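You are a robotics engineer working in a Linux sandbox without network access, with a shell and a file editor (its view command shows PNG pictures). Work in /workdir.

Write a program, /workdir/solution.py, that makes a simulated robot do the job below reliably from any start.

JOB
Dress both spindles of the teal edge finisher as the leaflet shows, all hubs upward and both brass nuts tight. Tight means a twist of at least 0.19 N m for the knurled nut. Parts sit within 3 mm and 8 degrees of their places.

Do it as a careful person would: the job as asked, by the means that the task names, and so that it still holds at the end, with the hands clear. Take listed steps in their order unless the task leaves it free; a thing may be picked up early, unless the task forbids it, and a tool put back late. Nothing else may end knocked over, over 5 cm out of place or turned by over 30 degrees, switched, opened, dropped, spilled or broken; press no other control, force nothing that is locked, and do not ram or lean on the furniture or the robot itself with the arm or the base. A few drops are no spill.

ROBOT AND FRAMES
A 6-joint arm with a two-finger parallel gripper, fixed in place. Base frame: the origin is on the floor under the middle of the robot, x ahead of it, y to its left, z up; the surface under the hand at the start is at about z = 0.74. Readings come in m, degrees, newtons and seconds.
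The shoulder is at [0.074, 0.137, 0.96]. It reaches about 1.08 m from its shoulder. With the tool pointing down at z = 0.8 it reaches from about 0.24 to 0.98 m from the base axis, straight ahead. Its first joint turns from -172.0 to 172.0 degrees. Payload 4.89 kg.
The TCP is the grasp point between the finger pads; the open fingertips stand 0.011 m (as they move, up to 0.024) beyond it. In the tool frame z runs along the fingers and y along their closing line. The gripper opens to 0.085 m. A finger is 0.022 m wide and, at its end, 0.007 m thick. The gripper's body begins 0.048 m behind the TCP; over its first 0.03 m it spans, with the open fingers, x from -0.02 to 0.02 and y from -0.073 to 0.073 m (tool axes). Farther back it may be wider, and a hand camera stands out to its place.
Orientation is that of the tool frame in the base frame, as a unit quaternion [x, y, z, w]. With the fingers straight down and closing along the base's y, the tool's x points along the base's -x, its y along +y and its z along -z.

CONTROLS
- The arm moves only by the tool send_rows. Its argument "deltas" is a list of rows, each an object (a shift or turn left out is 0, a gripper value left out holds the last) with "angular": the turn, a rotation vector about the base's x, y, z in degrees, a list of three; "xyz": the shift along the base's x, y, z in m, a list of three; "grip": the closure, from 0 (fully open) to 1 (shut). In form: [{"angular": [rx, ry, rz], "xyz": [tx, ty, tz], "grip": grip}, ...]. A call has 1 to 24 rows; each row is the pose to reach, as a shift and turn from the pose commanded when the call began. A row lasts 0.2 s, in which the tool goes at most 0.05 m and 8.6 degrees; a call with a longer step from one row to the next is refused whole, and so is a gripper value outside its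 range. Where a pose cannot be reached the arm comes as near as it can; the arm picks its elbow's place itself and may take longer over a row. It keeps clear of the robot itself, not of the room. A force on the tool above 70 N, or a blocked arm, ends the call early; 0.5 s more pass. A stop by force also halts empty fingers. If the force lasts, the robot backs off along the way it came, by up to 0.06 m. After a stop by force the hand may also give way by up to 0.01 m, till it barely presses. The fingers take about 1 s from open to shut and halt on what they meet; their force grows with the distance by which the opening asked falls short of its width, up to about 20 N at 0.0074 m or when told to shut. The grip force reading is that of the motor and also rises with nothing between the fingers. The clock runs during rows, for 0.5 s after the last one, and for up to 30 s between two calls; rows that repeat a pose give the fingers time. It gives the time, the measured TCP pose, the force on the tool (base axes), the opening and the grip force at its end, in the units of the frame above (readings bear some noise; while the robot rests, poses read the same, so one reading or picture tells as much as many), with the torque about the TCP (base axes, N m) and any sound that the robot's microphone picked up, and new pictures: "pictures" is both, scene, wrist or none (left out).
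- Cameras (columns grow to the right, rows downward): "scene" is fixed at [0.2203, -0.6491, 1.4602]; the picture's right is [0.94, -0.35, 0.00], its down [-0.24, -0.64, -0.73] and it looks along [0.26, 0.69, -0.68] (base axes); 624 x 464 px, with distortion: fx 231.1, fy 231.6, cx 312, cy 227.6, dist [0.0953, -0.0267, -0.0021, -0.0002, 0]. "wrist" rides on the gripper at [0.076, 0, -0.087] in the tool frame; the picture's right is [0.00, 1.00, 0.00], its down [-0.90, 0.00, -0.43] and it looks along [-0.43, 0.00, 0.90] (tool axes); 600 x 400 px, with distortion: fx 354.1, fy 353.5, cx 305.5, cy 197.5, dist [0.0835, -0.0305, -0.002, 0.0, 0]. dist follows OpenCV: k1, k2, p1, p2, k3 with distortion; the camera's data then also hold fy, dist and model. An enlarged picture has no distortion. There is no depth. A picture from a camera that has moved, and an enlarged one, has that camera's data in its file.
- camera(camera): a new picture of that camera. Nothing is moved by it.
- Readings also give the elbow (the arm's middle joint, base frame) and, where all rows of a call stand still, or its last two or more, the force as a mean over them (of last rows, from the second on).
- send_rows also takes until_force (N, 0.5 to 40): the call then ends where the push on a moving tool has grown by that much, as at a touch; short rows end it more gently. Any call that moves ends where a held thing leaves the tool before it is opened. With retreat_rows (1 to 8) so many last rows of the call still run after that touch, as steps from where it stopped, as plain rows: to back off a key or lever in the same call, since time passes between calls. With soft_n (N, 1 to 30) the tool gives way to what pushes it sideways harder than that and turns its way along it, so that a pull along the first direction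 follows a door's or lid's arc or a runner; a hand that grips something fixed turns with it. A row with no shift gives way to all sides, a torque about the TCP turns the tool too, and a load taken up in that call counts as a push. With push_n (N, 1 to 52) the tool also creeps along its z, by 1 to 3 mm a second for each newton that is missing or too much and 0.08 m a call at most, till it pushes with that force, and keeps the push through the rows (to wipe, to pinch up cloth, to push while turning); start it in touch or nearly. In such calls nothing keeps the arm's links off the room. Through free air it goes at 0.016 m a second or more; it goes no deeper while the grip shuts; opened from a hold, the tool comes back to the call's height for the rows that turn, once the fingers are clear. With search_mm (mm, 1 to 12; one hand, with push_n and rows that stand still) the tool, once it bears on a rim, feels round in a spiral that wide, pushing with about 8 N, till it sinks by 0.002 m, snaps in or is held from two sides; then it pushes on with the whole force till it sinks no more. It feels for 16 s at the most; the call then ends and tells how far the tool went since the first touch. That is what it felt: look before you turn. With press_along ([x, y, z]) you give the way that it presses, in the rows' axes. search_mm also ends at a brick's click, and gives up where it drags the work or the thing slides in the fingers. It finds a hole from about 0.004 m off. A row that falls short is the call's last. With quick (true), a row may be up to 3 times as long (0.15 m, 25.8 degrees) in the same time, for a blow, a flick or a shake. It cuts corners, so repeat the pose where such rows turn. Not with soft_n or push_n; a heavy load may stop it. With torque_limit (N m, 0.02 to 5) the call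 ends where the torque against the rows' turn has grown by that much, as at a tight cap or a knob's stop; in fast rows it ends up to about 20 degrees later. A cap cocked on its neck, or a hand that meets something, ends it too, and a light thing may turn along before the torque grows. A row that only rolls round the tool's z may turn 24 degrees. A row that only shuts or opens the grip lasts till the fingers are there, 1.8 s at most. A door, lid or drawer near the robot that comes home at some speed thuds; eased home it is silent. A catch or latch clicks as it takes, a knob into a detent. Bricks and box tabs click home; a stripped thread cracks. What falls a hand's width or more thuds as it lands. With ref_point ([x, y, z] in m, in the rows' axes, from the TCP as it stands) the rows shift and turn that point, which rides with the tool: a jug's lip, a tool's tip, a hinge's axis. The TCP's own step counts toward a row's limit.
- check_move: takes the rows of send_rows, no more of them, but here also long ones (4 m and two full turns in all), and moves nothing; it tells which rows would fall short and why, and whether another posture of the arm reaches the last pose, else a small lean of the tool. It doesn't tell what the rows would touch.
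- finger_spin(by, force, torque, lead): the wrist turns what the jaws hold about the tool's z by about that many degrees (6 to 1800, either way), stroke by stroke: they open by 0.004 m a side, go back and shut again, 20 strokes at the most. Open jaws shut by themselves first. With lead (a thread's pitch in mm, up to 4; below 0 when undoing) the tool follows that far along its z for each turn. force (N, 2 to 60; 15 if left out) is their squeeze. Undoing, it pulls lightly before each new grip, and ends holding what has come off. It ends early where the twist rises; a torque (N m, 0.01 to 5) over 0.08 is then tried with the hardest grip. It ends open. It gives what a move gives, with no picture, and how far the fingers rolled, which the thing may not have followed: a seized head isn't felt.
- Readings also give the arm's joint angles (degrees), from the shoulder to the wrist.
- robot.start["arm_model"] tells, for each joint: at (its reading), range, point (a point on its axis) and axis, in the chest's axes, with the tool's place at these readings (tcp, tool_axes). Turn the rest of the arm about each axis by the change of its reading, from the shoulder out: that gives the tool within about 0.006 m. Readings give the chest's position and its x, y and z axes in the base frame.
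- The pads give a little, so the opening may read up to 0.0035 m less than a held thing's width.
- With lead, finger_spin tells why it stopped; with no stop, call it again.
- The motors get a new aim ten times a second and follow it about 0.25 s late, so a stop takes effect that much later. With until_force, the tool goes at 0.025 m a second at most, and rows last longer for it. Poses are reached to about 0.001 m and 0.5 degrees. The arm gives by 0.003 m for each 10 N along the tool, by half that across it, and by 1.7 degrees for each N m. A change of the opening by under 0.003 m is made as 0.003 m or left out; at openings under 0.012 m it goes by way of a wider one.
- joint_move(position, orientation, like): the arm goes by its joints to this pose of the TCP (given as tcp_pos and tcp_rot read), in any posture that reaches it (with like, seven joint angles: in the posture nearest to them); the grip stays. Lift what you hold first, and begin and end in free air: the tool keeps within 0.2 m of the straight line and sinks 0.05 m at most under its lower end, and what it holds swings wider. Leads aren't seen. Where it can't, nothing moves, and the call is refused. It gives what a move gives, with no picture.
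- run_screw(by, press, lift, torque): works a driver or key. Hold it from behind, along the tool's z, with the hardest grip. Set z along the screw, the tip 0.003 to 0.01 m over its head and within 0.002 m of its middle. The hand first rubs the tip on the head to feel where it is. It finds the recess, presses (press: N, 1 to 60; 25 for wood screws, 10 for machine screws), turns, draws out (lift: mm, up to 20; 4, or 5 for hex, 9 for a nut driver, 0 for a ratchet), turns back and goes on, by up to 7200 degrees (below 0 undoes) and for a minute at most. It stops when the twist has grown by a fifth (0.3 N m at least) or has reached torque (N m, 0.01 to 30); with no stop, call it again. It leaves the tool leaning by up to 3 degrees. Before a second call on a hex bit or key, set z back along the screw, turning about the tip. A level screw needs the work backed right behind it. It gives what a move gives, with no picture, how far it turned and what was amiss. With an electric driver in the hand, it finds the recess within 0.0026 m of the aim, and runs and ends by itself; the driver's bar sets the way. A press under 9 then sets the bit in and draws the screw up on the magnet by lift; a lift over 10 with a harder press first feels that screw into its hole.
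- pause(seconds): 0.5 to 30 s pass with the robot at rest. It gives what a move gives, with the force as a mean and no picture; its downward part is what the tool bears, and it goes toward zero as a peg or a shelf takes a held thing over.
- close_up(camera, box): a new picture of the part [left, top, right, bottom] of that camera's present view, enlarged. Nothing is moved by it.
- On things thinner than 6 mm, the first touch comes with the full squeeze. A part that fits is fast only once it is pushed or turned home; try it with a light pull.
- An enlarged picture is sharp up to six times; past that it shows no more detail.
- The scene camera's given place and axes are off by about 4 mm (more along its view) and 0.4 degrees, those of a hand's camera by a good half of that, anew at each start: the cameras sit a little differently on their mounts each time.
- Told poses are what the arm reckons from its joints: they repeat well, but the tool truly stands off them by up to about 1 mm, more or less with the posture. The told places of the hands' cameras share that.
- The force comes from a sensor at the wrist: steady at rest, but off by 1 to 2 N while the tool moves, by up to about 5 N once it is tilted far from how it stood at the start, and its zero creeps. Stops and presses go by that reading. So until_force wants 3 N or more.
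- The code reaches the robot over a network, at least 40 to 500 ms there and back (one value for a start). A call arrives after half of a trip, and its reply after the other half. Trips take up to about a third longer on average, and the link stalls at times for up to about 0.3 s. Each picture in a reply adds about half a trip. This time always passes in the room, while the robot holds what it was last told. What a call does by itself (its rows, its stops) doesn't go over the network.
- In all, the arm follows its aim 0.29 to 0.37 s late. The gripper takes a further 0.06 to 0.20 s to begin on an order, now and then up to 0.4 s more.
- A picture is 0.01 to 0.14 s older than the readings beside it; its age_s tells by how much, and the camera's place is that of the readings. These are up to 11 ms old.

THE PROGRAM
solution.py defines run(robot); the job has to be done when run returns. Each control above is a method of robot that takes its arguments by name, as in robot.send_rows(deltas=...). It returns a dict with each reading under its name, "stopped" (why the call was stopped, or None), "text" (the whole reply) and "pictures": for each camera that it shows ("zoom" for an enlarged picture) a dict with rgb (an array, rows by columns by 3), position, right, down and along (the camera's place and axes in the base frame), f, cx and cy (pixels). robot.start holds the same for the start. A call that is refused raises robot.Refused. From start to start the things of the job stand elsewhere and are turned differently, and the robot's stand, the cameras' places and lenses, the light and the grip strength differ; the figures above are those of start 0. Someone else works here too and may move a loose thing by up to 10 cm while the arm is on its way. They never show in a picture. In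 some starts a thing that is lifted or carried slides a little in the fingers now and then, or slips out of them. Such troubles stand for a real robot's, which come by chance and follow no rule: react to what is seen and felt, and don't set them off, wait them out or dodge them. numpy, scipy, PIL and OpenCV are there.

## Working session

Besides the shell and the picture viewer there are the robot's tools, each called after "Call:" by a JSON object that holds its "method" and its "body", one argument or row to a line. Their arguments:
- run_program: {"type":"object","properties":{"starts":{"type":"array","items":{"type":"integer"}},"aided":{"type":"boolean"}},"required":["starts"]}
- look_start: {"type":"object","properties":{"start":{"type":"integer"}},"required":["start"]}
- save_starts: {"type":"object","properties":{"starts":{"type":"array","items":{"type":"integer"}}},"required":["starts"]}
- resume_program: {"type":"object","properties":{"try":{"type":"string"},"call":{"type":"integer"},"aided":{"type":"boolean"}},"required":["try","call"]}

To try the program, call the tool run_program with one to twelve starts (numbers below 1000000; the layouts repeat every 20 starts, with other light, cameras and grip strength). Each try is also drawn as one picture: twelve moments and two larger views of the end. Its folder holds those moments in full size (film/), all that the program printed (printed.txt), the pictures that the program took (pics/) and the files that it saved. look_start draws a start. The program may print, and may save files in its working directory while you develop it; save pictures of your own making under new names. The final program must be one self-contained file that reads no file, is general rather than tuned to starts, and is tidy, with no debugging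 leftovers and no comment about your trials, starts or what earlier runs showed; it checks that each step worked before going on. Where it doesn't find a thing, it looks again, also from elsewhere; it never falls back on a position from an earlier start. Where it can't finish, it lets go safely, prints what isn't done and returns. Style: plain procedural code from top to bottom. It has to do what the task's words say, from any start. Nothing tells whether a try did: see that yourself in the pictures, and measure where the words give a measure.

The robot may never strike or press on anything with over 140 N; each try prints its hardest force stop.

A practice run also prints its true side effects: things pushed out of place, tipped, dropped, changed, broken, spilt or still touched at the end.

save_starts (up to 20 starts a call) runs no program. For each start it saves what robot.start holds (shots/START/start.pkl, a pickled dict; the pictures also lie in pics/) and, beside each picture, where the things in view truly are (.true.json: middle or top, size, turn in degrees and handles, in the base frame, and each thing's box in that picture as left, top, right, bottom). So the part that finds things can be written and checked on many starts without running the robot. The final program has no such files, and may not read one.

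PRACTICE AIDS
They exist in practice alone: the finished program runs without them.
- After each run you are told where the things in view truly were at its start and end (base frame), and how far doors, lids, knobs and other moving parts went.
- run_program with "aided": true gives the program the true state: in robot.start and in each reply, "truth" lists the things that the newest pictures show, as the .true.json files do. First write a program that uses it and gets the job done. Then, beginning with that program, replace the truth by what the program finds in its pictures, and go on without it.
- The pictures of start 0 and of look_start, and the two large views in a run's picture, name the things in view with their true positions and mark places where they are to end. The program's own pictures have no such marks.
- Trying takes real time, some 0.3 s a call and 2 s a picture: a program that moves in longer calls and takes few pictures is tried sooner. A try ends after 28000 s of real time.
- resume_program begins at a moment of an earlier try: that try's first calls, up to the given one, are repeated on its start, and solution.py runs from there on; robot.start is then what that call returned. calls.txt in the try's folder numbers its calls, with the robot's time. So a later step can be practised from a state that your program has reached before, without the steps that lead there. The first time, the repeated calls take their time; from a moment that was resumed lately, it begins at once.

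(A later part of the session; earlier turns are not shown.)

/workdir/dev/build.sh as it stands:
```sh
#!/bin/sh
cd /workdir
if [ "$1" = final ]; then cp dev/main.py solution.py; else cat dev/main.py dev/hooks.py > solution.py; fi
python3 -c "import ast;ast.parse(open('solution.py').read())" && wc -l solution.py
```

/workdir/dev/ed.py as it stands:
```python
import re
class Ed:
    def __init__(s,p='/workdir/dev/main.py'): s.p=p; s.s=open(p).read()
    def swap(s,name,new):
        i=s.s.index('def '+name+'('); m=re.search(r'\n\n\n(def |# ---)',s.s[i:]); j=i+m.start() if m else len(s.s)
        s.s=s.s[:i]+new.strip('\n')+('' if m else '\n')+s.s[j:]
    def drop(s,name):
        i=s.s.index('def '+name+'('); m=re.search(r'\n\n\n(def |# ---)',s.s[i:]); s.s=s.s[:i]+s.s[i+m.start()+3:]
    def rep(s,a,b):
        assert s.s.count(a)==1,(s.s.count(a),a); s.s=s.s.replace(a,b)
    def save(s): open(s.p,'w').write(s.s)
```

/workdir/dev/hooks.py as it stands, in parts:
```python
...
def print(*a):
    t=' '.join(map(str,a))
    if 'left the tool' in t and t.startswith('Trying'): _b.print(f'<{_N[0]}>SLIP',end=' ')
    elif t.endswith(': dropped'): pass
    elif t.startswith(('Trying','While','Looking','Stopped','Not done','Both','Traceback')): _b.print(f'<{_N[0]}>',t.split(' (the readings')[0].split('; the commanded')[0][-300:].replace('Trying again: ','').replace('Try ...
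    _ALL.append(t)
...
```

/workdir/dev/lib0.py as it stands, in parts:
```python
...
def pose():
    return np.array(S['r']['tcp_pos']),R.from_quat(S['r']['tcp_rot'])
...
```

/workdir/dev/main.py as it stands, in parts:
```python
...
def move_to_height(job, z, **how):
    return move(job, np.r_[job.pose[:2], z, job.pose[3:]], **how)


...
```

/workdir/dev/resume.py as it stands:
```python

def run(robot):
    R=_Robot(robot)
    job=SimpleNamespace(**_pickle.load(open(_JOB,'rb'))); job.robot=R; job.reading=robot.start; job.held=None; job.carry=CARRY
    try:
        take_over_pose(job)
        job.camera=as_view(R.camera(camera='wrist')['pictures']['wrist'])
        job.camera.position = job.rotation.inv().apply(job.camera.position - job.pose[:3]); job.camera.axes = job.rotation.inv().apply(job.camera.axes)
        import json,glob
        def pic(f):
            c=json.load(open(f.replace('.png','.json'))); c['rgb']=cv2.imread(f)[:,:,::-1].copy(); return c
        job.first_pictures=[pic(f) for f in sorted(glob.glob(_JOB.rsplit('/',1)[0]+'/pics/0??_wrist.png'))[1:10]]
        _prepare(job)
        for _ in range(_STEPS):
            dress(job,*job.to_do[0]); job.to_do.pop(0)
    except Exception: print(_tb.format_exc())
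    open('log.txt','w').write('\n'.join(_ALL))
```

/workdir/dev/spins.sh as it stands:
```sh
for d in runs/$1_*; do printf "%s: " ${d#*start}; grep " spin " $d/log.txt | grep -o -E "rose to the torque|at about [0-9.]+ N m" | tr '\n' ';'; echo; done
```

Call:
{"method": "resume_program", "body": {
  "try": "043_start5109",
  "call": 431
}}

```text
start 5109: the program ran to its end; ended at 1068 s after 75 calls; force stops 0; side effects: none; picture: runs/044_start5109/film.png
truly, at the start (base frame, m): steel flange middle [0.586, -0.079, 0.747], turned 6.0 degrees; bristle wheel middle [0.589, 0.106, 0.755], turned 162.0 degrees; grooved burnisher middle [0.71, 0.09, 0.754], turned -39.0 degrees; steel flange middle [0.582, -0.438, 0.747], turned -97.0 degrees; cotton wheel middle [0.587, -0.209, 0.754], turned -9.0 degrees; felt wheel middle [0.779, -0.593, 0.753], turned 110.0 degrees; spacer middle [0.52, -0.355, 0.746], turned -162.0 degrees; knurled nut middle [0.719, 0.178, 0.748], turned 51.0 degrees; knurled nut middle [0.8, -0.327, 0.748], turned -83.0 degrees
truly, at the end (base frame, m): bristle wheel middle [0.717, -0.075, 0.831], turned -150.0 degrees; grooved burnisher middle [0.717, -0.075, 0.86], turned -91.0 degrees; cotton wheel middle [0.717, -0.225, 0.83], turned -90.0 degrees; felt wheel middle [0.779, -0.593, 0.753], turned 110.0 degrees; spacer middle [0.52, -0.355, 0.746], turned -162.0 degrees; knurled nut middle [0.719, 0.178, 0.748], turned 51.0 degrees; knurled nut middle [0.8, -0.327, 0.748], turned -83.0 degrees
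```

```bash
cd /workdir; cp dev/main.py dev/main_v8.py; sh dev/build.sh
```

```text
1304 solution.py
```

Call:
{"method": "run_program", "body": {
  "starts": [6000,6101,6202,6303,6404,6505,6606,6707,6808,6909,7010,7111]
}}

```text
start 6000: the program ran to its end; ended at 1104 s after 372 calls; force stops 0; side effects: none; picture: runs/045_start6000/film.png
truly, at the start (base frame, m): steel flange middle [0.669, 0.329, 0.747], turned 99.0 degrees; bristle wheel middle [0.793, 0.29, 0.755], turned 97.0 degrees; grooved burnisher middle [0.508, 0.22, 0.754], turned -126.0 degrees; steel flange middle [0.862, 0.05, 0.747], turned 63.0 degrees; cotton wheel middle [0.509, -0.079, 0.754], turned 144.0 degrees; felt wheel middle [0.64, -0.257, 0.753], turned 19.0 degrees; spacer middle [0.839, -0.142, 0.746], turned -151.0 degrees; knurled nut middle [0.774, 0.468, 0.748], turned -72.0 degrees; knurled nut middle [0.57, 0.051, 0.748], turned 68.0 degrees
truly, at the end (base frame, m): bristle wheel middle [0.717, 0.125, 0.831], turned 90.0 degrees; grooved burnisher middle [0.717, 0.125, 0.86], turned -150.0 degrees; cotton wheel middle [0.717, -0.025, 0.83], turned 150.0 degrees; felt wheel middle [0.717, -0.025, 0.857], turned 26.0 degrees; spacer middle [0.717, -0.025, 0.876], turned -150.0 degrees; knurled nut middle [0.717, -0.025, 0.891], turned -98.0 degrees; knurled nut middle [0.717, 0.125, 0.882], turned 83.0 degrees
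<51> the flange is not between the fingers
<78>SLIP <372> Both spindles are dressed and both nuts are tight.

start 6101: the program ran to its end; ended at 1028 s after 363 calls; force stops 0; side effects: none; picture: runs/045_start6101/film.png
truly, at the start (base frame, m): steel flange middle [0.544, 0.062, 0.747], turned 3.0 degrees; bristle wheel middle [0.694, 0.087, 0.755], turned -19.0 degrees; grooved burnisher middle [0.584, 0.305, 0.754], turned -106.0 degrees; steel flange middle [0.47, -0.588, 0.747], turned 153.0 degrees; cotton wheel middle [0.859, -0.47, 0.754], turned -92.0 degrees; felt wheel middle [0.382, -0.141, 0.753], turned 101.0 degrees; spacer middle [0.845, -0.329, 0.746], turned -21.0 degrees; knurled nut middle [0.362, 0.109, 0.748], turned -161.0 degrees; knurled nut middle [0.522, -0.5, 0.748], turned 139.0 degrees; leaflet middle [0.903, 0.181, 0.873], turned -92.0 degrees
truly, at the end (base frame, m): bristle wheel middle [0.617, -0.075, 0.831], turned -30.0 degrees; grooved burnisher middle [0.617, -0.075, 0.86], turned -150.0 degrees; cotton wheel middle [0.617, -0.225, 0.83], turned -90.0 degrees; felt wheel middle [0.617, -0.225, 0.857], turned 90.0 degrees; spacer middle [0.617, -0.225, 0.876], turned -30.0 degrees; knurled nut middle [0.617, -0.075, 0.882], turned -177.0 degrees; knurled nut middle [0.617, -0.225, 0.891], turned 30.0 degrees
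<236>SLIP <303> the nut is stuck
<363> Both spindles are dressed and both nuts are tight.

start 6202: the program ran to its end; ended at 796 s after 258 calls; force stops 0; side effects: none; picture: runs/045_start6202/film.png
truly, at the start (base frame, m): steel flange middle [0.575, -0.056, 0.747], turned 68.0 degrees; bristle wheel middle [0.786, 0.361, 0.755], turned 129.0 degrees; grooved burnisher middle [0.517, 0.087, 0.754], turned -159.0 degrees; steel flange middle [0.903, -0.027, 0.747], turned 87.0 degrees; cotton wheel middle [0.665, -0.432, 0.754], turned 64.0 degrees; felt wheel middle [0.866, -0.194, 0.753], turned -97.0 degrees; spacer middle [0.675, -0.262, 0.746], turned 176.0 degrees; knurled nut middle [0.624, 0.242, 0.748], turned 33.0 degrees; knurled nut middle [0.661, -0.187, 0.748], turned 173.0 degrees
truly, at the end (base frame, m): bristle wheel middle [0.717, 0.075, 0.831], turned 89.0 degrees; grooved burnisher middle [0.717, 0.075, 0.86], turned -150.0 degrees; cotton wheel middle [0.717, -0.075, 0.83], turned 90.0 degrees; felt wheel middle [0.717, -0.075, 0.857], turned -90.0 degrees; spacer middle [0.717, -0.075, 0.876], turned -150.0 degrees; knurled nut middle [0.717, -0.075, 0.891], turned 11.0 degrees; knurled nut middle [0.717, 0.075, 0.882], turned 131.0 degrees
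<258> Both spindles are dressed and both nuts are tight.

start 6303: the program ran to its end; ended at 795 s after 256 calls; force stops 0; side effects: none; picture: runs/045_start6303/film.png
truly, at the start (base frame, m): steel flange middle [0.666, 0.318, 0.747], turned -108.0 degrees; bristle wheel middle [0.785, 0.298, 0.755], turned -163.0 degrees; grooved burnisher middle [0.604, 0.152, 0.754], turned 39.0 degrees; steel flange middle [0.538, -0.311, 0.747], turned 62.0 degrees; cotton wheel middle [0.763, -0.286, 0.754], turned -15.0 degrees; felt wheel middle [0.93, -0.042, 0.753], turned 32.0 degrees; spacer middle [0.549, -0.18, 0.746], turned -146.0 degrees; knurled nut middle [0.801, 0.197, 0.748], turned 12.0 degrees; knurled nut middle [0.621, -0.144, 0.748], turned 138.0 degrees
truly, at the end (base frame, m): bristle wheel middle [0.767, 0.025, 0.831], turned 150.0 degrees; grooved burnisher middle [0.767, 0.025, 0.86], turned 30.0 degrees; cotton wheel middle [0.767, -0.125, 0.83], turned -30.0 degrees; felt wheel middle [0.767, -0.125, 0.857], turned 30.0 degrees; spacer middle [0.767, -0.125, 0.876], turned -150.0 degrees; knurled nut middle [0.767, -0.125, 0.891], turned -2.0 degrees; knurled nut middle [0.767, 0.025, 0.882], turned 157.0 degrees
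<256> Both spindles are dressed and both nuts are tight.

start 6404: the program ran to its end; ended at 1049 s after 297 calls; force stops 0; side effects: none; picture: runs/045_start6404/film.png
truly, at the start (base frame, m): steel flange middle [0.853, 0.039, 0.747], turned -133.0 degrees; bristle wheel middle [0.508, 0.052, 0.755], turned -110.0 degrees; grooved burnisher middle [0.721, 0.368, 0.754], turned 173.0 degrees; steel flange middle [0.557, -0.08, 0.747], turned -66.0 degrees; cotton wheel middle [0.827, -0.466, 0.754], turned -38.0 degrees; felt wheel middle [0.872, -0.137, 0.753], turned 179.0 degrees; spacer middle [0.512, -0.322, 0.746], turned -79.0 degrees; knurled nut middle [0.635, 0.228, 0.748], turned -114.0 degrees; knurled nut middle [0.599, -0.17, 0.748], turned -164.0 degrees
truly, at the end (base frame, m): bristle wheel middle [0.717, 0.075, 0.831], turned -90.0 degrees; grooved burnisher middle [0.717, 0.075, 0.86], turned 150.0 degrees; cotton wheel middle [0.717, -0.075, 0.83], turned -30.0 degrees; felt wheel middle [0.717, -0.075, 0.857], turned -150.0 degrees; spacer middle [0.717, -0.075, 0.876], turned -30.0 degrees; knurled nut middle [0.717, -0.075, 0.891], turned -137.0 degrees; knurled nut middle [0.717, 0.075, 0.882], turned -137.0 degrees
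<97> the bristle wheel is not between the fingers
<297> Both spindles are dressed and both nuts are tight.

start 6505: the program ran to its end; ended at 956 s after 279 calls; force stops 0; side effects: none; picture: runs/045_start6505/film.png
truly, at the start (base frame, m): steel flange middle [0.564, -0.042, 0.747], turned -102.0 degrees; bristle wheel middle [0.635, 0.374, 0.755], turned -43.0 degrees; grooved burnisher middle [0.589, 0.085, 0.754], turned -46.0 degrees; steel flange middle [0.918, -0.014, 0.747], turned -45.0 degrees; cotton wheel middle [0.571, -0.189, 0.754], turned 97.0 degrees; felt wheel middle [0.881, -0.208, 0.753], turned -14.0 degrees; spacer middle [0.609, -0.429, 0.746], turned -163.0 degrees; knurled nut middle [0.767, 0.444, 0.748], turned -168.0 degrees; knurled nut middle [0.699, -0.267, 0.748], turned 121.0 degrees
truly, at the end (base frame, m): bristle wheel middle [0.767, 0.075, 0.831], turned -90.0 degrees; grooved burnisher middle [0.767, 0.075, 0.86], turned -30.0 degrees; cotton wheel middle [0.767, -0.076, 0.83], turned 90.0 degrees; felt wheel middle [0.767, -0.076, 0.857], turned -30.0 degrees; spacer middle [0.767, -0.076, 0.876], turned -150.0 degrees; knurled nut middle [0.767, -0.075, 0.891], turned 162.0 degrees; knurled nut middle [0.767, 0.075, 0.882], turned 156.0 degrees
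<51> the flange is not between the fingers
<279> Both spindles are dressed and both nuts are tight.

start 6606: the program ran to its end; ended at 854 s after 276 calls; force stops 0; side effects: none; picture: runs/045_start6606/film.png
truly, at the start (base frame, m): steel flange middle [0.643, -0.08, 0.747], turned -24.0 degrees; bristle wheel middle [0.865, 0.102, 0.755], turned 28.0 degrees; grooved burnisher middle [0.702, 0.122, 0.754], turned 145.0 degrees; steel flange middle [0.983, -0.215, 0.747], turned 140.0 degrees; cotton wheel middle [0.705, -0.518, 0.754], turned 160.0 degrees; felt wheel middle [0.637, -0.367, 0.753], turned 71.0 degrees; spacer middle [0.594, -0.21, 0.746], turned 38.0 degrees; knurled nut middle [0.833, 0.263, 0.748], turned -146.0 degrees; knurled nut middle [0.53, -0.388, 0.748], turned -62.0 degrees
truly, at the end (base frame, m): bristle wheel middle [0.767, -0.075, 0.831], turned 30.0 degrees; grooved burnisher middle [0.767, -0.075, 0.86], turned 150.0 degrees; cotton wheel middle [0.767, -0.225, 0.83], turned -150.0 degrees; felt wheel middle [0.767, -0.225, 0.857], turned 90.0 degrees; spacer middle [0.767, -0.225, 0.876], turned 30.0 degrees; knurled nut middle [0.767, -0.075, 0.882], turned -163.0 degrees; knurled nut middle [0.767, -0.225, 0.89], turned -40.0 degrees
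<276> Both spindles are dressed and both nuts are tight.

start 6707: the program ran to its end; ended at 1149 s after 400 calls; force stops 0; side effects: none; picture: runs/045_start6707/film.png
truly, at the start (base frame, m): steel flange middle [0.818, 0.384, 0.747], turned 138.0 degrees; bristle wheel middle [0.792, 0.261, 0.755], turned -33.0 degrees; grooved burnisher middle [0.643, 0.17, 0.754], turned 122.0 degrees; steel flange middle [0.653, 0.027, 0.747], turned 125.0 degrees; cotton wheel middle [0.958, -0.487, 0.754], turned 90.0 degrees; felt wheel middle [0.99, -0.177, 0.753], turned 34.0 degrees; spacer middle [0.735, -0.511, 0.746], turned 66.0 degrees; knurled nut middle [0.785, 0.146, 0.748], turned 171.0 degrees; knurled nut middle [0.909, -0.08, 0.748], turned -82.0 degrees
truly, at the end (base frame, m): bristle wheel middle [0.817, 0.025, 0.831], turned -27.0 degrees; grooved burnisher middle [0.817, 0.025, 0.86], turned 90.0 degrees; cotton wheel middle [0.817, -0.125, 0.83], turned 90.0 degrees; felt wheel middle [0.817, -0.125, 0.857], turned 30.0 degrees; spacer middle [0.817, -0.125, 0.876], turned 90.0 degrees; knurled nut middle [0.817, -0.125, 0.89], turned -134.0 degrees; knurled nut middle [0.817, 0.025, 0.882], turned -79.0 degrees
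<77>SLIP <126>SLIP <166> the bristle wheel is not between the fingers
<400> Both spindles are dressed and both nuts are tight.

start 6808: the program ran to its end; ended at 1130 s after 381 calls; force stops 0; side effects: none; picture: runs/045_start6808/film.png
truly, at the start (base frame, m): steel flange middle [0.798, 0.189, 0.747], turned 94.0 degrees; bristle wheel middle [0.603, 0.019, 0.755], turned -61.0 degrees; grooved burnisher middle [0.772, 0.316, 0.754], turned -43.0 degrees; steel flange middle [0.911, -0.525, 0.747], turned -11.0 degrees; cotton wheel middle [0.964, -0.325, 0.754], turned -59.0 degrees; felt wheel middle [0.569, -0.405, 0.753], turned 118.0 degrees; spacer middle [0.763, -0.373, 0.746], turned 87.0 degrees; knurled nut middle [0.701, -0.175, 0.748], turned -67.0 degrees; knurled nut middle [0.706, -0.251, 0.748], turned 137.0 degrees
truly, at the end (base frame, m): bristle wheel middle [0.817, -0.025, 0.831], turned -93.0 degrees; grooved burnisher middle [0.817, -0.025, 0.86], turned -90.0 degrees; cotton wheel middle [0.817, -0.175, 0.83], turned -30.0 degrees; felt wheel middle [0.817, -0.175, 0.857], turned 150.0 degrees; spacer middle [0.817, -0.175, 0.876], turned 90.0 degrees; knurled nut middle [0.817, -0.175, 0.891], turned -64.0 degrees; knurled nut middle [0.817, -0.025, 0.882], turned 145.0 degrees; leaflet middle [1.007, 0.14, 0.873], turned -82.0 degrees
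<77>SLIP <251>SLIP <381> Both spindles are dressed and both nuts are tight.

start 6909: the program ran to its end; ended at 970 s after 322 calls; force stops 0; side effects: none; picture: runs/045_start6909/film.png
truly, at the start (base frame, m): steel flange middle [0.586, -0.079, 0.747], turned 6.0 degrees; bristle wheel middle [0.589, 0.106, 0.755], turned 162.0 degrees; grooved burnisher middle [0.71, 0.09, 0.754], turned -39.0 degrees; steel flange middle [0.582, -0.438, 0.747], turned -97.0 degrees; cotton wheel middle [0.587, -0.209, 0.754], turned -9.0 degrees; felt wheel middle [0.779, -0.594, 0.753], turned 110.0 degrees; spacer middle [0.52, -0.355, 0.746], turned -162.0 degrees; knurled nut middle [0.719, 0.178, 0.748], turned 51.0 degrees; knurled nut middle [0.8, -0.327, 0.748], turned -83.0 degrees
truly, at the end (base frame, m): bristle wheel middle [0.717, -0.075, 0.831], turned 149.0 degrees; grooved burnisher middle [0.717, -0.075, 0.86], turned -30.0 degrees; cotton wheel middle [0.717, -0.225, 0.83], turned -30.0 degrees; felt wheel middle [0.717, -0.226, 0.857], turned 150.0 degrees; spacer middle [0.717, -0.226, 0.876], turned -150.0 degrees; knurled nut middle [0.717, -0.225, 0.891], turned 25.0 degrees; knurled nut middle [0.717, -0.075, 0.882], turned -61.0 degrees
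<149>SLIP <322> Both spindles are dressed and both nuts are tight.

start 7010: the program ran to its end; ended at 817 s after 256 calls; force stops 0; side effects: none; picture: runs/045_start7010/film.png
truly, at the start (base frame, m): steel flange middle [0.589, 0.324, 0.747], turned 151.0 degrees; bristle wheel middle [0.58, 0.1, 0.755], turned -97.0 degrees; grooved burnisher middle [0.665, 0.454, 0.754], turned -37.0 degrees; steel flange middle [0.598, -0.122, 0.747], turned 172.0 degrees; cotton wheel middle [0.695, -0.485, 0.754], turned -92.0 degrees; felt wheel middle [0.687, -0.295, 0.753], turned -97.0 degrees; spacer middle [0.57, -0.324, 0.746], turned 101.0 degrees; knurled nut middle [0.531, 0.219, 0.748], turned 48.0 degrees; knurled nut middle [0.583, -0.013, 0.748], turned -164.0 degrees
truly, at the end (base frame, m): bristle wheel middle [0.717, 0.075, 0.831], turned -90.0 degrees; grooved burnisher middle [0.717, 0.075, 0.86], turned -90.0 degrees; cotton wheel middle [0.717, -0.075, 0.83], turned -90.0 degrees; felt wheel middle [0.717, -0.076, 0.857], turned -90.0 degrees; spacer middle [0.717, -0.076, 0.876], turned 150.0 degrees; knurled nut middle [0.717, 0.075, 0.882], turned 35.0 degrees; knurled nut middle [0.717, -0.075, 0.891], turned -163.0 degrees
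<256> Both spindles are dressed and both nuts are tight.

start 7111: the program ran to its end; ended at 989 s after 312 calls; force stops 0; side effects: none; picture: runs/045_start7111/film.png
truly, at the start (base frame, m): steel flange middle [0.882, 0.302, 0.747], turned 141.0 degrees; bristle wheel middle [0.767, 0.247, 0.755], turned -107.0 degrees; grooved burnisher middle [0.57, -0.091, 0.754], turned 62.0 degrees; steel flange middle [0.704, -0.084, 0.747], turned 10.0 degrees; cotton wheel middle [0.923, -0.381, 0.754], turned -79.0 degrees; felt wheel middle [0.677, -0.346, 0.753], turned 47.0 degrees; spacer middle [0.648, -0.545, 0.746], turned -179.0 degrees; knurled nut middle [0.948, -0.103, 0.748], turned 6.0 degrees; knurled nut middle [0.72, -0.185, 0.748], turned -101.0 degrees
truly, at the end (base frame, m): bristle wheel middle [0.817, -0.025, 0.831], turned -150.0 degrees; grooved burnisher middle [0.817, -0.025, 0.86], turned 90.0 degrees; cotton wheel middle [0.817, -0.175, 0.83], turned -90.0 degrees; felt wheel middle [0.817, -0.175, 0.857], turned 90.0 degrees; spacer middle [0.817, -0.175, 0.876], turned -150.0 degrees; knurled nut middle [0.817, -0.175, 0.891], turned 150.0 degrees; knurled nut middle [0.817, -0.025, 0.882], turned -97.0 degrees
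<312> Both spindles are dressed and both nuts are tight.
```

```bash
cd /workdir; sh dev/spins.sh 045; python3 dev/margins.py 045; grep -v "truth" runs/045_start6101/log.txt | cut -c1-250 | grep -B22 -A16 "is stuck"
```

```text
6000: rose to the torque;rose to the torque;
6101: rose to the torque;rose to the torque;
6202: rose to the torque;rose to the torque;
6303: rose to the torque;rose to the torque;
6404: rose to the torque;rose to the torque;
6505: rose to the torque;rose to the torque;
6606: rose to the torque;rose to the torque;
6707: rose to the torque;rose to the torque;
6808: rose to the torque;rose to the torque;
6909: rose to the torque;rose to the torque;
7010: rose to the torque;rose to the torque;
7111: rose to the torque;rose to the torque;
absent (neg) bristle wheel   3 -0.14@670 -0.13@670 -0.09@640
absent (neg) cotton wheel    1 -0.11@690
absent (neg) felt wheel      1 -0.11@680
absent (neg) flange          5 -0.11@670 -0.10@680 -0.10@650 -0.10@600
absent (neg) nut             2 -0.51@610 -0.42@610
cal match                    96 0.66@660 0.70@680 0.75@660 0.77@600
flat FALSE share (neg)       4 -0.56@670 -0.50@640 -0.46@650 -0.44@600
flat share                   235 0.96@610 0.96@690 0.98@600 0.98@620
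held match bristle wheel     14 0.96@610 0.97@660 0.97@610 0.97@600
held match burnisher         12 0.96@680 0.97@711 0.97@600 0.98@660
held match cotton wheel      13 0.96@600 0.97@660 0.98@680 0.98@711
held match felt wheel        13 0.95@660 0.96@600 0.96@711 0.97@690
held match flange            28 0.76@670 0.77@660 0.78@711 0.78@640
held match nut               24 0.74@600 0.75@660 0.78@680 0.78@711
held match spacer            13 0.80@600 0.85@660 0.85@610 0.85@711
held share bristle wheel     14 0.98@670 0.98@690 1.00@600 1.00@600
held share burnisher         12 1.00@600 1.00@610 1.00@620 1.00@630
held share cotton wheel      13 1.00@600 1.00@610 1.00@620 1.00@630
held share felt wheel        13 1.00@600 1.00@610 1.00@620 1.00@630
held share flange            28 0.98@670 0.98@701 0.98@711 0.98@711
held share nut               24 0.92@600 0.92@660 0.92@711 0.93@670
held share spacer            13 0.94@711 0.98@610 1.00@600 1.00@620
pose bristle wheel           3 0.62@670 0.63@670 0.63@640
pose cotton wheel            1 0.72@690
pose felt wheel              1 0.69@680
pose flange                  7 0.60@680 0.60@600 0.61@600 0.62@650
pose nut                     3 0.67@610 0.67@610 0.77@610
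present bristle wheel        12 0.66@660 0.67@711 0.68@610 0.72@600
present burnisher            12 0.66@711 0.66@600 0.68@701 0.70@660
present cotton wheel         12 0.52@711 0.57@600 0.58@650 0.59@660
present felt wheel           12 0.55@711 0.58@660 0.58@610 0.64@600
present flange               24 0.42@711 0.42@711 0.43@610 0.46@600
present nut                  24 0.82@711 0.82@711 0.85@610 0.86@610
present spacer               12 0.61@600 0.62@650 0.63@670 0.63@701
score bristle wheel          15 0.95@701 0.95@620 0.95@711 0.95@670
score burnisher              12 0.91@670 0.91@690 0.91@660 0.92@620
score cotton wheel           18 0.87@670 0.92@680 0.92@711 0.93@610
score felt wheel             15 0.90@660 0.91@690 0.91@711 0.91@670
score flange                 33 0.91@680 0.91@680 0.92@690 0.92@650
score nut                    29 0.87@610 0.87@610 0.87@711 0.89@610
score spacer                 12 0.84@620 0.84@701 0.85@711 0.85@640
  [276] best_outline () -> ([0.617, -0.0746, 0.9533, -7.5983, 0.0, 0.0], 0.9240)
  [276] fit_outline () -> ([0.6171, -0.0746, 0.9532, -7.5983, 0.0928, 0.0], 1.0000)
  [276] measure_held () -> [0.6171, -0.0746, 0.9532, -7.5983, 0.0928, 0.0]
  [278] t=507.1 p=[0.6166, -0.0748, 0.9098] F=[-0.6, -0.2, 1.0] T=[0.0, -0.1, 0.0] w=0.034 g=43.8 stopped in row 21: TOUCH 
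  [279] t=508.4 p=[0.6166, -0.0747, 0.9098] F=[-0.4, 0.2, 0.5] T=[-0.03, -0.08, 0.01] w=0.0467 g=0.1  
  [281] spin t: 577.8 | tcp_pos: [0.6173, -0.0745, 0.9064] | contact_force: [-0.5, -0.3, 0.5] | mean force: [-0.46, -0.3, 0.25] | wrist_torque: [0.06, -0.07, 0.0] | gripper_width: 0.0512 | grasp_force: 0.0 | fingers rolled: 1070.0 | strokes: 7
  [282] spin t: 643.8 | tcp_pos: [0.6169, -0.0745, 0.9028] | contact_force: [0.1, -0.2, 0.2] | mean force: [-0.09, -0.35, 0.2] | wrist_torque: [0.03, 0.01, 0.0] | gripper_width: 0.0508 | grasp_force: 0.1 | fingers rolled: 900.0 | strokes: 6
  [283] spin t: 679.9 | tcp_pos: [0.6169, -0.0744, 0.9026] | contact_force: [-0.3, -0.2, -0.1] | mean force: [-0.28, -0.04, -0.03] | wrist_torque: [0.04, -0.05, -0.01] | gripper_width: 0.0508 | grasp_force: 0.1 | fingers rolled: 181.0 | strokes: 4 | 
  [286] t=684.0 p=[0.5872, -0.0705, 0.9639] F=[-0.3, -0.3, 0.3] T=[0.06, -0.08, -0.01] w=0.0848 g=0.0  
  [287] best_outline () -> ([0.6167, -0.0743, 0.8903, 0.0, 0.0, 0.0], 0.8580)
  [287] height_on_spindle (nut, left) -> 0.8743
===== nut right t 684.0 call 287
  [289] t=687.6 p=[0.6129, -0.395, 0.9645] F=[-0.4, 0.3, -0.1] T=[-0.04, -0.05, -0.01] w=0.0848 g=0.0  
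  [296] fit_pose (nut) -> (0.6698, [0.6149, -0.3953, 0.7458], [-0.0048, -0.0008, -1.0])
  [296] measure_fallen () -> True
  [296] find_part (nut) -> {kind=nut, xy=[0.6149, -0.3953], floor=0.7393, axis=[-0.0, -0.0, -1.0], spin=0, score=0.8711, settled=False, misses=0}
  [296] plan_grasp () -> (282.5000, ([0.6034, -0.3931, 0.7636, -10.4609, 56.0, 0.0], 0.0340, 0.0460, 0.0040, [0.0, 0.0], (-62.0000, 0), False))
  [298] t=713.3 p=[0.6029, -0.3932, 0.9646] F=[-1.3, -0.3, 1.0] T=[0.03, 0.04, 0.13] w=0.046 g=0.1  
  [299] t=718.7 p=[0.6029, -0.3931, 0.8473] F=[-1.5, 0.5, 1.1] T=[-0.03, 0.08, 0.03] w=0.046 g=0.0  
  [300] t=723.1 p=[0.6027, -0.3931, 0.7641] F=[-1.9, 0.3, 3.1] T=[0.0, 0.23, 0.04] w=0.046 g=0.0  
  [302] t=725.6 p=[0.6031, -0.3921, 0.7659] F=[0.1, 1.6, 5.7] T=[0.0, 0.46, -0.07] w=0.034 g=44.3  
  [303] t=726.5 p=[0.603, -0.3919, 0.7649] F=[-0.7, 1.4, 2.6] T=[-0.04, 0.22, -0.06] w=0.034 g=44.0 stopped in row 1: TOUCH 
Trying again: the nut is stuck
  [305] t=728.8 p=[0.6028, -0.3928, 0.764] F=[-2.2, 1.4, 3.5] T=[0.02, 0.29, -0.06] w=0.0467 g=0.0  
  [308] t=735.4 p=[0.5887, -0.2128, 0.9631] F=[-0.6, -0.3, 0.0] T=[0.05, -0.09, 0.0] w=0.0848 g=0.0  
  [309] best_outline () -> ([0.6166, -0.2239, 0.8953, 0.0, 0.0, 0.0], 0.4167)
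  [309] height_on_spindle (nut, right) -> None
  [311] t=738.4 p=[0.6147, -0.3957, 0.9628] F=[-0.4, 0.3, -0.3] T=[-0.03, -0.05, 0.01] w=0.0848 g=0.0  
  [318] fit_pose (nut) -> (0.6708, [0.6145, -0.3935, 0.7456], [0.0068, 0.0128, -0.9999])
  [318] measure_fallen () -> True
  [318] find_part (nut) -> {kind=nut, xy=[0.6145, -0.3935], floor=0.7393, axis=[-0.0, -0.0, -1.0], spin=0, score=0.8711, settled=False, misses=0}
  [318] plan_grasp () -> (284.5000, ([0.603, -0.3955, 0.7636, 9.6407, 56.0, 0.0], 0.0340, 0.0460, 0.0040, [0.0, 0.0], (-62.0000, 0), False))
  [320] t=763.4 p=[0.6026, -0.3955, 0.9635] F=[-0.1, 1.0, 0.5] T=[-0.09, 0.07, -0.08] w=0.046 g=0.1  
  [321] t=768.9 p=[0.6023, -0.3957, 0.8456] F=[-0.4, 1.2, 1.0] T=[-0.13, 0.12, -0.11] w=0.046 g=0.1  
  [322] t=773.2 p=[0.6024, -0.3956, 0.7652] F=[0.2, 1.7, 2.8] T=[-0.1, 0.34, -0.18] w=0.046 g=0.0 stopped in row 18: TOUCH 
  [324] t=775.5 p=[0.6023, -0.3956, 0.7653] F=[-0.6, 0.9, 1.0] T=[-0.08, 0.12, -0.08] w=0.034 g=43.8  
  [325] t=777.0 p=[0.6025, -0.3959, 0.7749] F=[-0.3, 0.9, -0.3] T=[-0.09, 0.09, -0.09] w=0.034 g=44.0  
  [326] free_spots () -> ([0.448, -0.282], [0.474, -0.358], [0.446, -0.202], [0.544, -0.398], [0.622, -0.422])
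  [329] t=792.2 p=[0.4562, -0.301, 0.7606] F=[3.3, -1.2, -0.3] T=[0.2, 0.26, 0.3] w=0.034 g=43.7 stopped in row 22: TOUCH 
```

```bash
cd /workdir; cat dev/slips.py; python3 dev/slips.py 30 | cut -c1-200
```

```text
import glob,re,pickle,sys,numpy as np
rows=[]
for f in sorted(glob.glob('runs/0*_start*/log.txt')):
    n=int(f.split('/')[1][:3])
    if n<int(sys.argv[1]): continue
    t=open(f).read()
    if 'DROPPED' in t: continue
    m=re.search(r'spindles \((\[.*?\]), (\[.*?\])\)',t)
    if not m: continue
    mid=(np.array(eval(m[1]))+np.array(eval(m[2])))/2
    L=t.split('\n'); kind='?'
    for i,l in enumerate(L):
        if l.startswith('====='): kind=' '.join(l.split()[1:-4])
        m=re.search(r'p=(\[.*?\]).*stopped in row (\d+): the held thing left',l)
        if m:
            p=np.array(eval(m[1])); nxt=next((x for x in L[i:] if 'find_part' in x or 'height_on_spindle' in x and 'None' not in x),'')
            q=re.search(r'xy=(\[.*?\]), floor=([\d.]+), axis=(\[.*?\])',nxt)
            s=f"{f[5:18]:14s}{kind:20s} r{m[2]:>2} {p[0]-mid[0]:5.2f} {p[1]-mid[1]:5.2f} z{p[2]-0.74:.2f}"
            if q: s+=f" mv {np.linalg.norm(np.array(eval(q[1]))-p[:2]):.2f} f{float(q[2])-0.74:.2f} a{eval(q[3])[2]:.1f}"
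            rows.append(s)
print(len(rows)); print('\n'.join(rows))
46
032_start203/ ?                    r 8 -0.14  0.21 z0.22
033_start304/ flange left          r 6  0.00  0.07 z0.14
033_start304/ cotton wheel right   r 8  0.11 -0.46 z0.22 mv 0.00 f-0.00 a1.0
033_start307/ cotton wheel right   r 7 -0.07 -0.32 z0.09 mv 0.01 f-0.00 a1.0
033_start307/ cotton wheel right   r 5 -0.03 -0.18 z0.23 mv 0.07 f-0.00 a1.0
033_start307/ spacer right         r 6 -0.04 -0.25 z0.22 mv 0.02 f-0.00 a1.0
033_start308/ flange left          r 5 -0.02  0.29 z0.14 mv 0.00 f-0.00 a1.0
033_start308/ flange right         r 6  0.09 -0.42 z0.16 mv 0.00 f-0.00 a1.0
033_start308/ nut right            r 7 -0.11 -0.15 z0.18 mv 0.01 f-0.00 a1.0
033_start308/ nut right            r 9 -0.11 -0.17 z0.22 mv 0.02 f-0.00 a1.0
034_start311/ nut right            r23 -0.16  0.03 z0.22 mv 0.01 f-0.00 a1.0
035_start1020 bristle wheel left   r 7  0.08  0.24 z0.20 mv 0.01 f-0.00 a1.0
035_start1020 bristle wheel left   r 5  0.08  0.25 z0.14 mv 0.00 f-0.00 a1.0
035_start1020 nut right            r 6 -0.03  0.43 z0.17 mv 0.13 f-0.00 a-1.0
035_start1424 burnisher left       r 5  0.00  0.37 z0.13 mv 0.00 f-0.00 a1.0
035_start1424 cotton wheel right   r 7  0.11 -0.46 z0.18 mv 0.00 f-0.00 a1.0
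035_start1424 nut left             r 7 -0.12 -0.17 z0.19 mv 0.40 f-0.00 a1.0
035_start1424 nut right            r 4 -0.04 -0.13 z0.23 mv 0.08 f-0.00 a1.0
035_start1525 flange left          r 8 -0.20 -0.04 z0.21 mv 0.01 f-0.00 a1.0
035_start1525 cotton wheel right   r 9 -0.20 -0.19 z0.22 mv 0.00 f-0.00 a1.0
035_start1525 nut left             r 7  0.00  0.44 z0.20 mv 0.71 f-0.00 a1.0
035_start1727 flange right         r 9  0.00  0.43 z0.22 mv 0.00 f-0.00 a1.0
035_start1727 burnisher left       r 8 -0.15  0.16 z0.20 mv 0.01 f-0.00 a1.0
035_start1727 cotton wheel right   r 7  0.13 -0.43 z0.20 mv 0.01 f-0.00 a1.0
035_start1727 spacer right         r 4 -0.08 -0.46 z0.11 mv 0.00 f-0.00 a1.0
035_start2030 flange left          r 8 -0.13  0.33 z0.20 mv 0.00 f-0.00 a1.0
039_start4002 felt wheel right     r 7  0.15 -0.19 z0.19 mv 0.00 f-0.00 a1.0
039_start4003 burnisher left       r 7 -0.16  0.20 z0.20 mv 0.01 f-0.00 a1.0
039_start4003 cotton wheel right   r 6 -0.00 -0.24 z0.16 mv 0.00 f-0.00 a1.0
039_start4003 spacer right         r 4 -0.22 -0.13 z0.12 mv 0.00 f-0.00 a1.0
039_start4003 spacer right         r 4 -0.22 -0.13 z0.12 mv 0.01 f0.00 a1.0
039_start4007 flange left          r 5 -0.02  0.08 z0.22 mv 0.15 f-0.00 a1.0
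039_start4007 flange left          r 8 -0.17  0.06 z0.22 mv 0.00 f-0.00 a1.0
039_start4007 cotton wheel right   r13 -0.06 -0.33 z0.07 mv 0.01 f-0.00 a1.0
039_start4011 flange right         r14 -0.00 -0.08 z0.22
039_start4011 bristle wheel left   r 6 -0.05  0.35 z0.17 mv 0.00 f-0.00 a1.0
039_start4011 nut left             r 8 -0.17 -0.07 z0.10 mv 0.04 f-0.00 a-1.0
039_start4011 nut right            r 8 -0.16  0.03 z0.10 mv 0.06 f-0.00 a-1.0
039_start4011 nut right            r 9 -0.19  0.08 z0.23 mv 0.22 f-0.00 a-1.0
045_start6000 flange left          r 5  0.12 -0.06 z0.15 mv 0.02 f-0.00 a-1.0
045_start6101 nut left             r 9 -0.09 -0.35 z0.22 mv 0.63 f-0.00 a1.0
045_start6707 flange right         r 4  0.00  0.43 z0.04 mv 0.00 f-0.00 a1.0
045_start6707 bristle wheel left   r 4 -0.02  0.31 z0.15 mv 0.00 f-0.00 a1.0
045_start6808 flange right         r 6  0.09 -0.42 z0.17 mv 0.01 f-0.00 a1.0
045_start6808 felt wheel right     r 6 -0.25 -0.30 z0.17 mv 0.00 f-0.00 a1.0
045_start6909 cotton wheel right   r 5 -0.13 -0.06 z0.15 mv 0.00 f-0.00 a1.0
```

```bash
cd /workdir; python3 - <<'E'
import sys; sys.path.insert(0,'dev')
from ed import Ed
e=Ed()
e.rep("""    if not move_to_height(job, job.pose[2] + 0.010, step=0.005, touch=15):
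""","""    if not any(move_to_height(job, job.pose[2] + 0.010, step=0.005, touch=15) for _ in range(2)):
""")
e.rep('''"""Closes the fingers on a part, tries it with a light pull and raises it; higher if a wheel hangs aslant."""''',
'''"""Closes the fingers on a part, tries it with a light pull or two and raises it; higher if a wheel is aslant."""''')
e.save()
E
ls runs/045_start6101/*.pkl
(cat dev/main.py dev/hooks.py dev/resume.py; printf "_JOB='/workdir/runs/045_start6101/job_287.pkl'; _STEPS=1\ndef _prepare(job):\n    pass\n") > solution.py
```

```text
runs/045_start6101/job.pkl
runs/045_start6101/job_113.pkl
runs/045_start6101/job_136.pkl
runs/045_start6101/job_177.pkl
runs/045_start6101/job_200.pkl
runs/045_start6101/job_223.pkl
runs/045_start6101/job_287.pkl
runs/045_start6101/job_42.pkl
runs/045_start6101/job_65.pkl
runs/045_start6101/job_88.pkl
```

Call:
{"method": "resume_program", "body": {
  "try": "045_start6101",
  "call": 287
}}

```text
start 6101: the program ran to its end; ended at 1028 s after 77 calls; force stops 1, the hardest at 70 N; side effects: none; picture: runs/046_start6101/film.png
truly, at the start (base frame, m): steel flange middle [0.544, 0.062, 0.747], turned 3.0 degrees; bristle wheel middle [0.694, 0.087, 0.755], turned -19.0 degrees; grooved burnisher middle [0.584, 0.305, 0.754], turned -106.0 degrees; steel flange middle [0.47, -0.588, 0.747], turned 153.0 degrees; cotton wheel middle [0.859, -0.47, 0.754], turned -92.0 degrees; felt wheel middle [0.382, -0.141, 0.753], turned 101.0 degrees; spacer middle [0.845, -0.329, 0.746], turned -21.0 degrees; knurled nut middle [0.362, 0.109, 0.748], turned -161.0 degrees; knurled nut middle [0.522, -0.5, 0.748], turned 139.0 degrees; leaflet middle [0.903, 0.181, 0.873], turned -92.0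 degrees
truly, at the end (base frame, m): bristle wheel middle [0.617, -0.075, 0.831], turned -30.0 degrees; grooved burnisher middle [0.617, -0.075, 0.86], turned -150.0 degrees; cotton wheel middle [0.617, -0.225, 0.83], turned -90.0 degrees; felt wheel middle [0.617, -0.225, 0.857], turned 90.0 degrees; spacer middle [0.617, -0.225, 0.876], turned -30.0 degrees; knurled nut middle [0.617, -0.075, 0.882], turned -177.0 degrees; knurled nut middle [0.617, -0.225, 0.891], turned 22.0 degrees
<18> the nut is stuck
```

```bash
cd /workdir; grep -v "truth" runs/046_start6101/log.txt | cut -c1-330 | head -50; cat runs/046_start6101/printed.txt
```

```text
===== nut right t 684.0 call 1
  [3] t=687.8 p=[0.6129, -0.3946, 0.9647] F=[-0.4, 0.2, -0.5] T=[-0.04, -0.04, 0.0] w=0.0848 g=0.0  
  [10] fit_pose (nut) -> (0.6635, [0.6147, -0.3952, 0.7458], [-0.0099, 0.0131, -0.9999])
  [10] measure_fallen () -> True
  [10] find_part (nut) -> {kind=nut, xy=[0.6147, -0.3952], floor=0.7393, axis=[-0.0, -0.0, -1.0], spin=0, score=0.8711, settled=False, misses=0}
  [10] plan_grasp () -> (282.5000, ([0.6032, -0.393, 0.7636, -10.465, 56.0, 0.0], 0.0340, 0.0460, 0.0040, [0.0, 0.0], (-62.0000, 0), False))
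  [12] t=713.8 p=[0.6034, -0.3933, 0.9646] F=[-1.5, -0.1, 0.9] T=[0.04, 0.03, 0.07] w=0.046 g=0.0  
  [13] t=719.2 p=[0.603, -0.3932, 0.8473] F=[-1.5, 0.3, 1.2] T=[0.02, 0.07, 0.05] w=0.046 g=0.0  
  [14] t=723.5 p=[0.6031, -0.3926, 0.7646] F=[-1.2, -0.3, 3.6] T=[0.04, 0.29, 0.09] w=0.046 g=0.2  
  [16] t=726.0 p=[0.6026, -0.3923, 0.7648] F=[0.9, 2.5, 6.6] T=[-0.02, -0.15, 0.08] w=0.034 g=43.7  
  [17] t=726.8 p=[0.6026, -0.3915, 0.7643] F=[2.1, 5.3, 14.4] T=[0.19, -0.91, 0.39] w=0.034 g=43.6 stopped in row 1: TOUCH 
  [18] t=727.6 p=[0.6017, -0.3937, 0.7646] F=[-2.0, -4.4, 0.5] T=[0.18, -0.01, 0.32] w=0.034 g=43.8 stopped in row 1: TOUCH 
Trying again: the nut is stuck
  [20] t=730.5 p=[0.6026, -0.391, 0.7674] F=[-1.7, 0.3, 0.7] T=[-0.02, -0.02, 0.03] w=0.0467 g=0.1  
  [23] t=737.2 p=[0.5884, -0.2119, 0.9649] F=[-0.5, 0.1, 0.2] T=[-0.01, -0.1, 0.0] w=0.0848 g=0.0  
  [24] best_outline () -> ([0.6166, -0.2242, 0.8953, 0.0, 0.0, 0.0], 0.4936)
  [24] height_on_spindle (nut, right) -> None
  [26] t=740.0 p=[0.6133, -0.3939, 0.9644] F=[-0.4, 0.3, 0.1] T=[-0.05, -0.07, 0.02] w=0.0848 g=0.0  
  [33] fit_pose (nut) -> (0.6628, [0.6144, -0.392, 0.7456], [-0.0047, 0.0154, -0.9999])
  [33] measure_fallen () -> True
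  [33] find_part (nut) -> {kind=nut, xy=[0.6144, -0.392], floor=0.7393, axis=[-0.0, -0.0, -1.0], spin=0, score=0.8711, settled=False, misses=0}
  [33] plan_grasp () -> (284.5000, ([0.6029, -0.394, 0.7636, 9.7363, 56.0, 0.0], 0.0340, 0.0460, 0.0040, [0.0, 0.0], (-62.0000, 0), False))
  [35] t=765.4 p=[0.6012, -0.3932, 0.9649] F=[0.1, 0.5, 0.3] T=[-0.05, 0.08, -0.04] w=0.046 g=0.0  
  [36] t=770.8 p=[0.6013, -0.393, 0.8467] F=[0.2, 0.7, 1.0] T=[-0.08, 0.19, -0.05] w=0.046 g=0.0  
  [37] t=775.2 p=[0.6013, -0.393, 0.7649] F=[-0.4, 0.9, 1.2] T=[-0.11, 0.17, -0.1] w=0.046 g=0.1 stopped in row 18: TOUCH 
  [39] t=777.7 p=[0.6012, -0.3931, 0.7651] F=[-0.4, 0.7, 1.5] T=[-0.15, 0.17, -0.13] w=0.034 g=44.5  
  [40] t=779.2 p=[0.6013, -0.3931, 0.7748] F=[-0.7, 1.1, -0.4] T=[-0.09, 0.05, -0.12] w=0.034 g=43.5  
  [41] free_spots () -> ([0.446, -0.28], [0.472, -0.356], [0.448, -0.2], [0.542, -0.398], [0.62, -0.422])
  [44] t=794.4 p=[0.453, -0.2976, 0.7607] F=[2.8, -1.2, -1.4] T=[0.21, 0.25, 0.25] w=0.034 g=43.8 stopped in row 22: TOUCH 
  [45] t=795.5 p=[0.453, -0.2976, 0.7607] F=[2.6, -1.3, -1.4] T=[0.21, 0.25, 0.23] w=0.0467 g=0.1  
  [48] t=802.5 p=[0.4448, -0.2791, 0.9642] F=[0.0, -0.3, -0.2] T=[0.05, 0.01, -0.01] w=0.0853 g=0.1  
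  [55] fit_pose (nut) -> (0.7622, [0.4518, -0.2955, 0.7455], [-0.0075, -0.0067, 0.9999])
  [55] measure_fallen () -> True
  [55] find_part (nut) -> {kind=nut, xy=[0.4518, -0.2955], floor=0.7393, axis=[0.0, 0.0, 1.0], spin=0, score=1.0000, settled=False, misses=0}
  [55] plan_grasp () -> (0.0000, ([0.4518, -0.2955, 0.7659, -37.0263, 0.0, 0.0], 0.0340, 0.0460, 0.0080, [0.0, 0.0], (0.0000, 0), True))
  [57] t=828.1 p=[0.4503, -0.2941, 0.9642] F=[-0.4, -0.8, -0.4] T=[0.08, -0.06, -0.01] w=0.0464 g=0.0  
  [58] t=833.6 p=[0.45, -0.2948, 0.8454] F=[-0.1, -0.1, 0.3] T=[0.02, -0.02, 0.0] w=0.0464 g=0.0  
  [59] t=837.7 p=[0.4507, -0.2945, 0.766] F=[-0.4, 0.1, 0.3] T=[-0.04, -0.07, -0.01] w=0.0464 g=0.1  
  [60] fit_outline () -> ([0.4516, -0.2957, 0.7553, 0.0, 0.0, 0.0], 1.0000)
  [60] measure_flat () -> True
  [62] t=840.4 p=[0.4515, -0.2955, 0.7659] F=[-0.1, -0.1, 0.3] T=[0.0, -0.05, 0.03] w=0.0335 g=43.7  
  [63] t=841.8 p=[0.4513, -0.2957, 0.7762] F=[-0.2, -0.4, -1.3] T=[0.07, -0.03, 0.0] w=0.0335 g=43.9  
  [66] best_outline () -> ([0.6156, -0.2229, 0.9538, -21.9371, 0.0, 0.0], 0.8192)
  [66] fit_outline () -> ([0.616, -0.2232, 0.9533, -21.9371, -0.7298, 0.0], 0.9167)
  [66] measure_held () -> [0.616, -0.2232, 0.9533, -21.9371, -0.7298, 0.0]
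  [68] t=851.5 p=[0.6168, -0.2247, 0.9177] F=[-0.2, -0.1, 0.7] T=[0.0, -0.07, 0.0] w=0.0335 g=43.5 stopped in row 18: TOUCH 
  [69] t=852.8 p=[0.6168, -0.2247, 0.9176] F=[-0.7, -0.1, 0.5] T=[0.01, -0.1, 0.01] w=0.0467 g=0.0  
  [71] spin t: 921.6 | tcp_pos: [0.6172, -0.225, 0.915] | contact_force: [-0.4, -0.1, 0.1] | mean force: [-0.29, 0.09, 0.19] | wrist_torque: [0.02, -0.05, 0.0] | gripper_width: 0.0508 | grasp_force: 0.1 | stops so far: 1, the hardest at 70 N | fingers rolled: 1060.0 | strokes: 7
  [72] spin t: 987.8 | tcp_pos: [0.6172, -0.2247, 0.9132] | contact_force: [-0.6, 0.0, 0.3] | mean force: [-0.4, 0.04, 0.11] | wrist_torque: [-0.01, -0.09, 0.01] | gripper_width: 0.0508 | grasp_force: 0.2 | stops so far: 1, the hardest at 70 N | fingers rolled: 900.0 | strokes: 6
  [73] spin t: 1023.6 | tcp_pos: [0.6171, -0.2248, 0.9132] | contact_force: [-0.3, 0.0, -0.1] | mean force: [-0.46, -0.01, -0.19] | wrist_torque: [0.0, -0.06, -0.01] | gripper_width: 0.0508 | grasp_force: 0.1 | stops so far: 1, the hardest at 70 N | fingers rolled: 181.0 | strokes: 4 | stopped: the twist at the wrist rose to the
<18> the nut is stuck
```

```bash
cd /workdir; python3 - <<'E'
import numpy as np,re,glob
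# TCP height over the table at which descents at each tilt ended by touch, from all logs
out={}
for f in sorted(glob.glob('runs/0[34]*_start*/log.txt')):
    L=open(f).read().split('\n')
    for i,l in enumerate(L):
        m=re.search(r'plan_grasp \(\) -> \(([\d.]+), \(\[(.*?)\], ([\d.]+)',l)
        if m and i+1<len(L) and 'plan_grasp' not in L[i+1]:
            p=eval(m[2])
            if abs(p[4])<44 or p[2]>0.775: continue
            rows=[x for x in L[i+1:i+6] if ' p=[' in x]
            low=[(float(re.search(r'p=\[.*?, .*?, (.*?)\]',x)[1]),'TOUCH' in x) for x in rows if 'g=0.' in x]
            if low:
                z,t=min(low)
                if z<0.78: out.setdefault((p[4],m[3]),[]).append(f"{(z-p[2])*1000:.1f}{'T' if t else ''}")
for k,v in sorted(out.items()): print(k,' '.join(v))
for t in (45,54,55,56):
    s,c=np.sin(np.radians(t)),np.cos(np.radians(t))
    print(t,'finger corner',round(0.022*c+0.011*s,4),'camera centre',round(0.076*s-0.087*c,4),'camera +11mm',round(0.076*s-0.087*c+0.011,4))
E
sed -n 300,310p runs/046_start6101/calls.txt
```

```text
(-62.0, '0.0340') -0.3 -0.3 0.2 10.7T 10.8T
(45.0, '0.0480') 0.0 -0.4 0.5
(56.0, '0.0340') 0.7 -0.1 1.3T 1.2T 1.0T 0.9T 1.0T 0.4 1.5T 0.9T 0.5T 0.6 0.8T 1.8T 0.8T 1.7T 0.6 1.1T 1.6T 1.4T 1.4T 0.0 0.2 0.4 0.8T 0.8T 0.3 0.7T 0.3 0.8T 0.5 1.6T 1.0 1.3T
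(56.0, '0.0480') 2.0T 2.7T 1.6T 2.1T 1.3T 2.0T 2.6T 2.1T 1.9T
45 finger corner 0.0233 camera centre -0.0078 camera +11mm 0.0032
54 finger corner 0.0218 camera centre 0.0103 camera +11mm 0.0213
55 finger corner 0.0216 camera centre 0.0124 camera +11mm 0.0234
56 finger corner 0.0214 camera centre 0.0144 camera +11mm 0.0254
300 719.2 s send_rows
301 723.5 s send_rows
302 724.6 s send_rows
303 726.0 s send_rows
304 726.8 s send_rows
305 727.6 s send_rows
306 728.4 s pause
307 730.5 s send_rows
308 732.9 s send_rows
309 735.6 s send_rows
310 737.2 s send_rows
```

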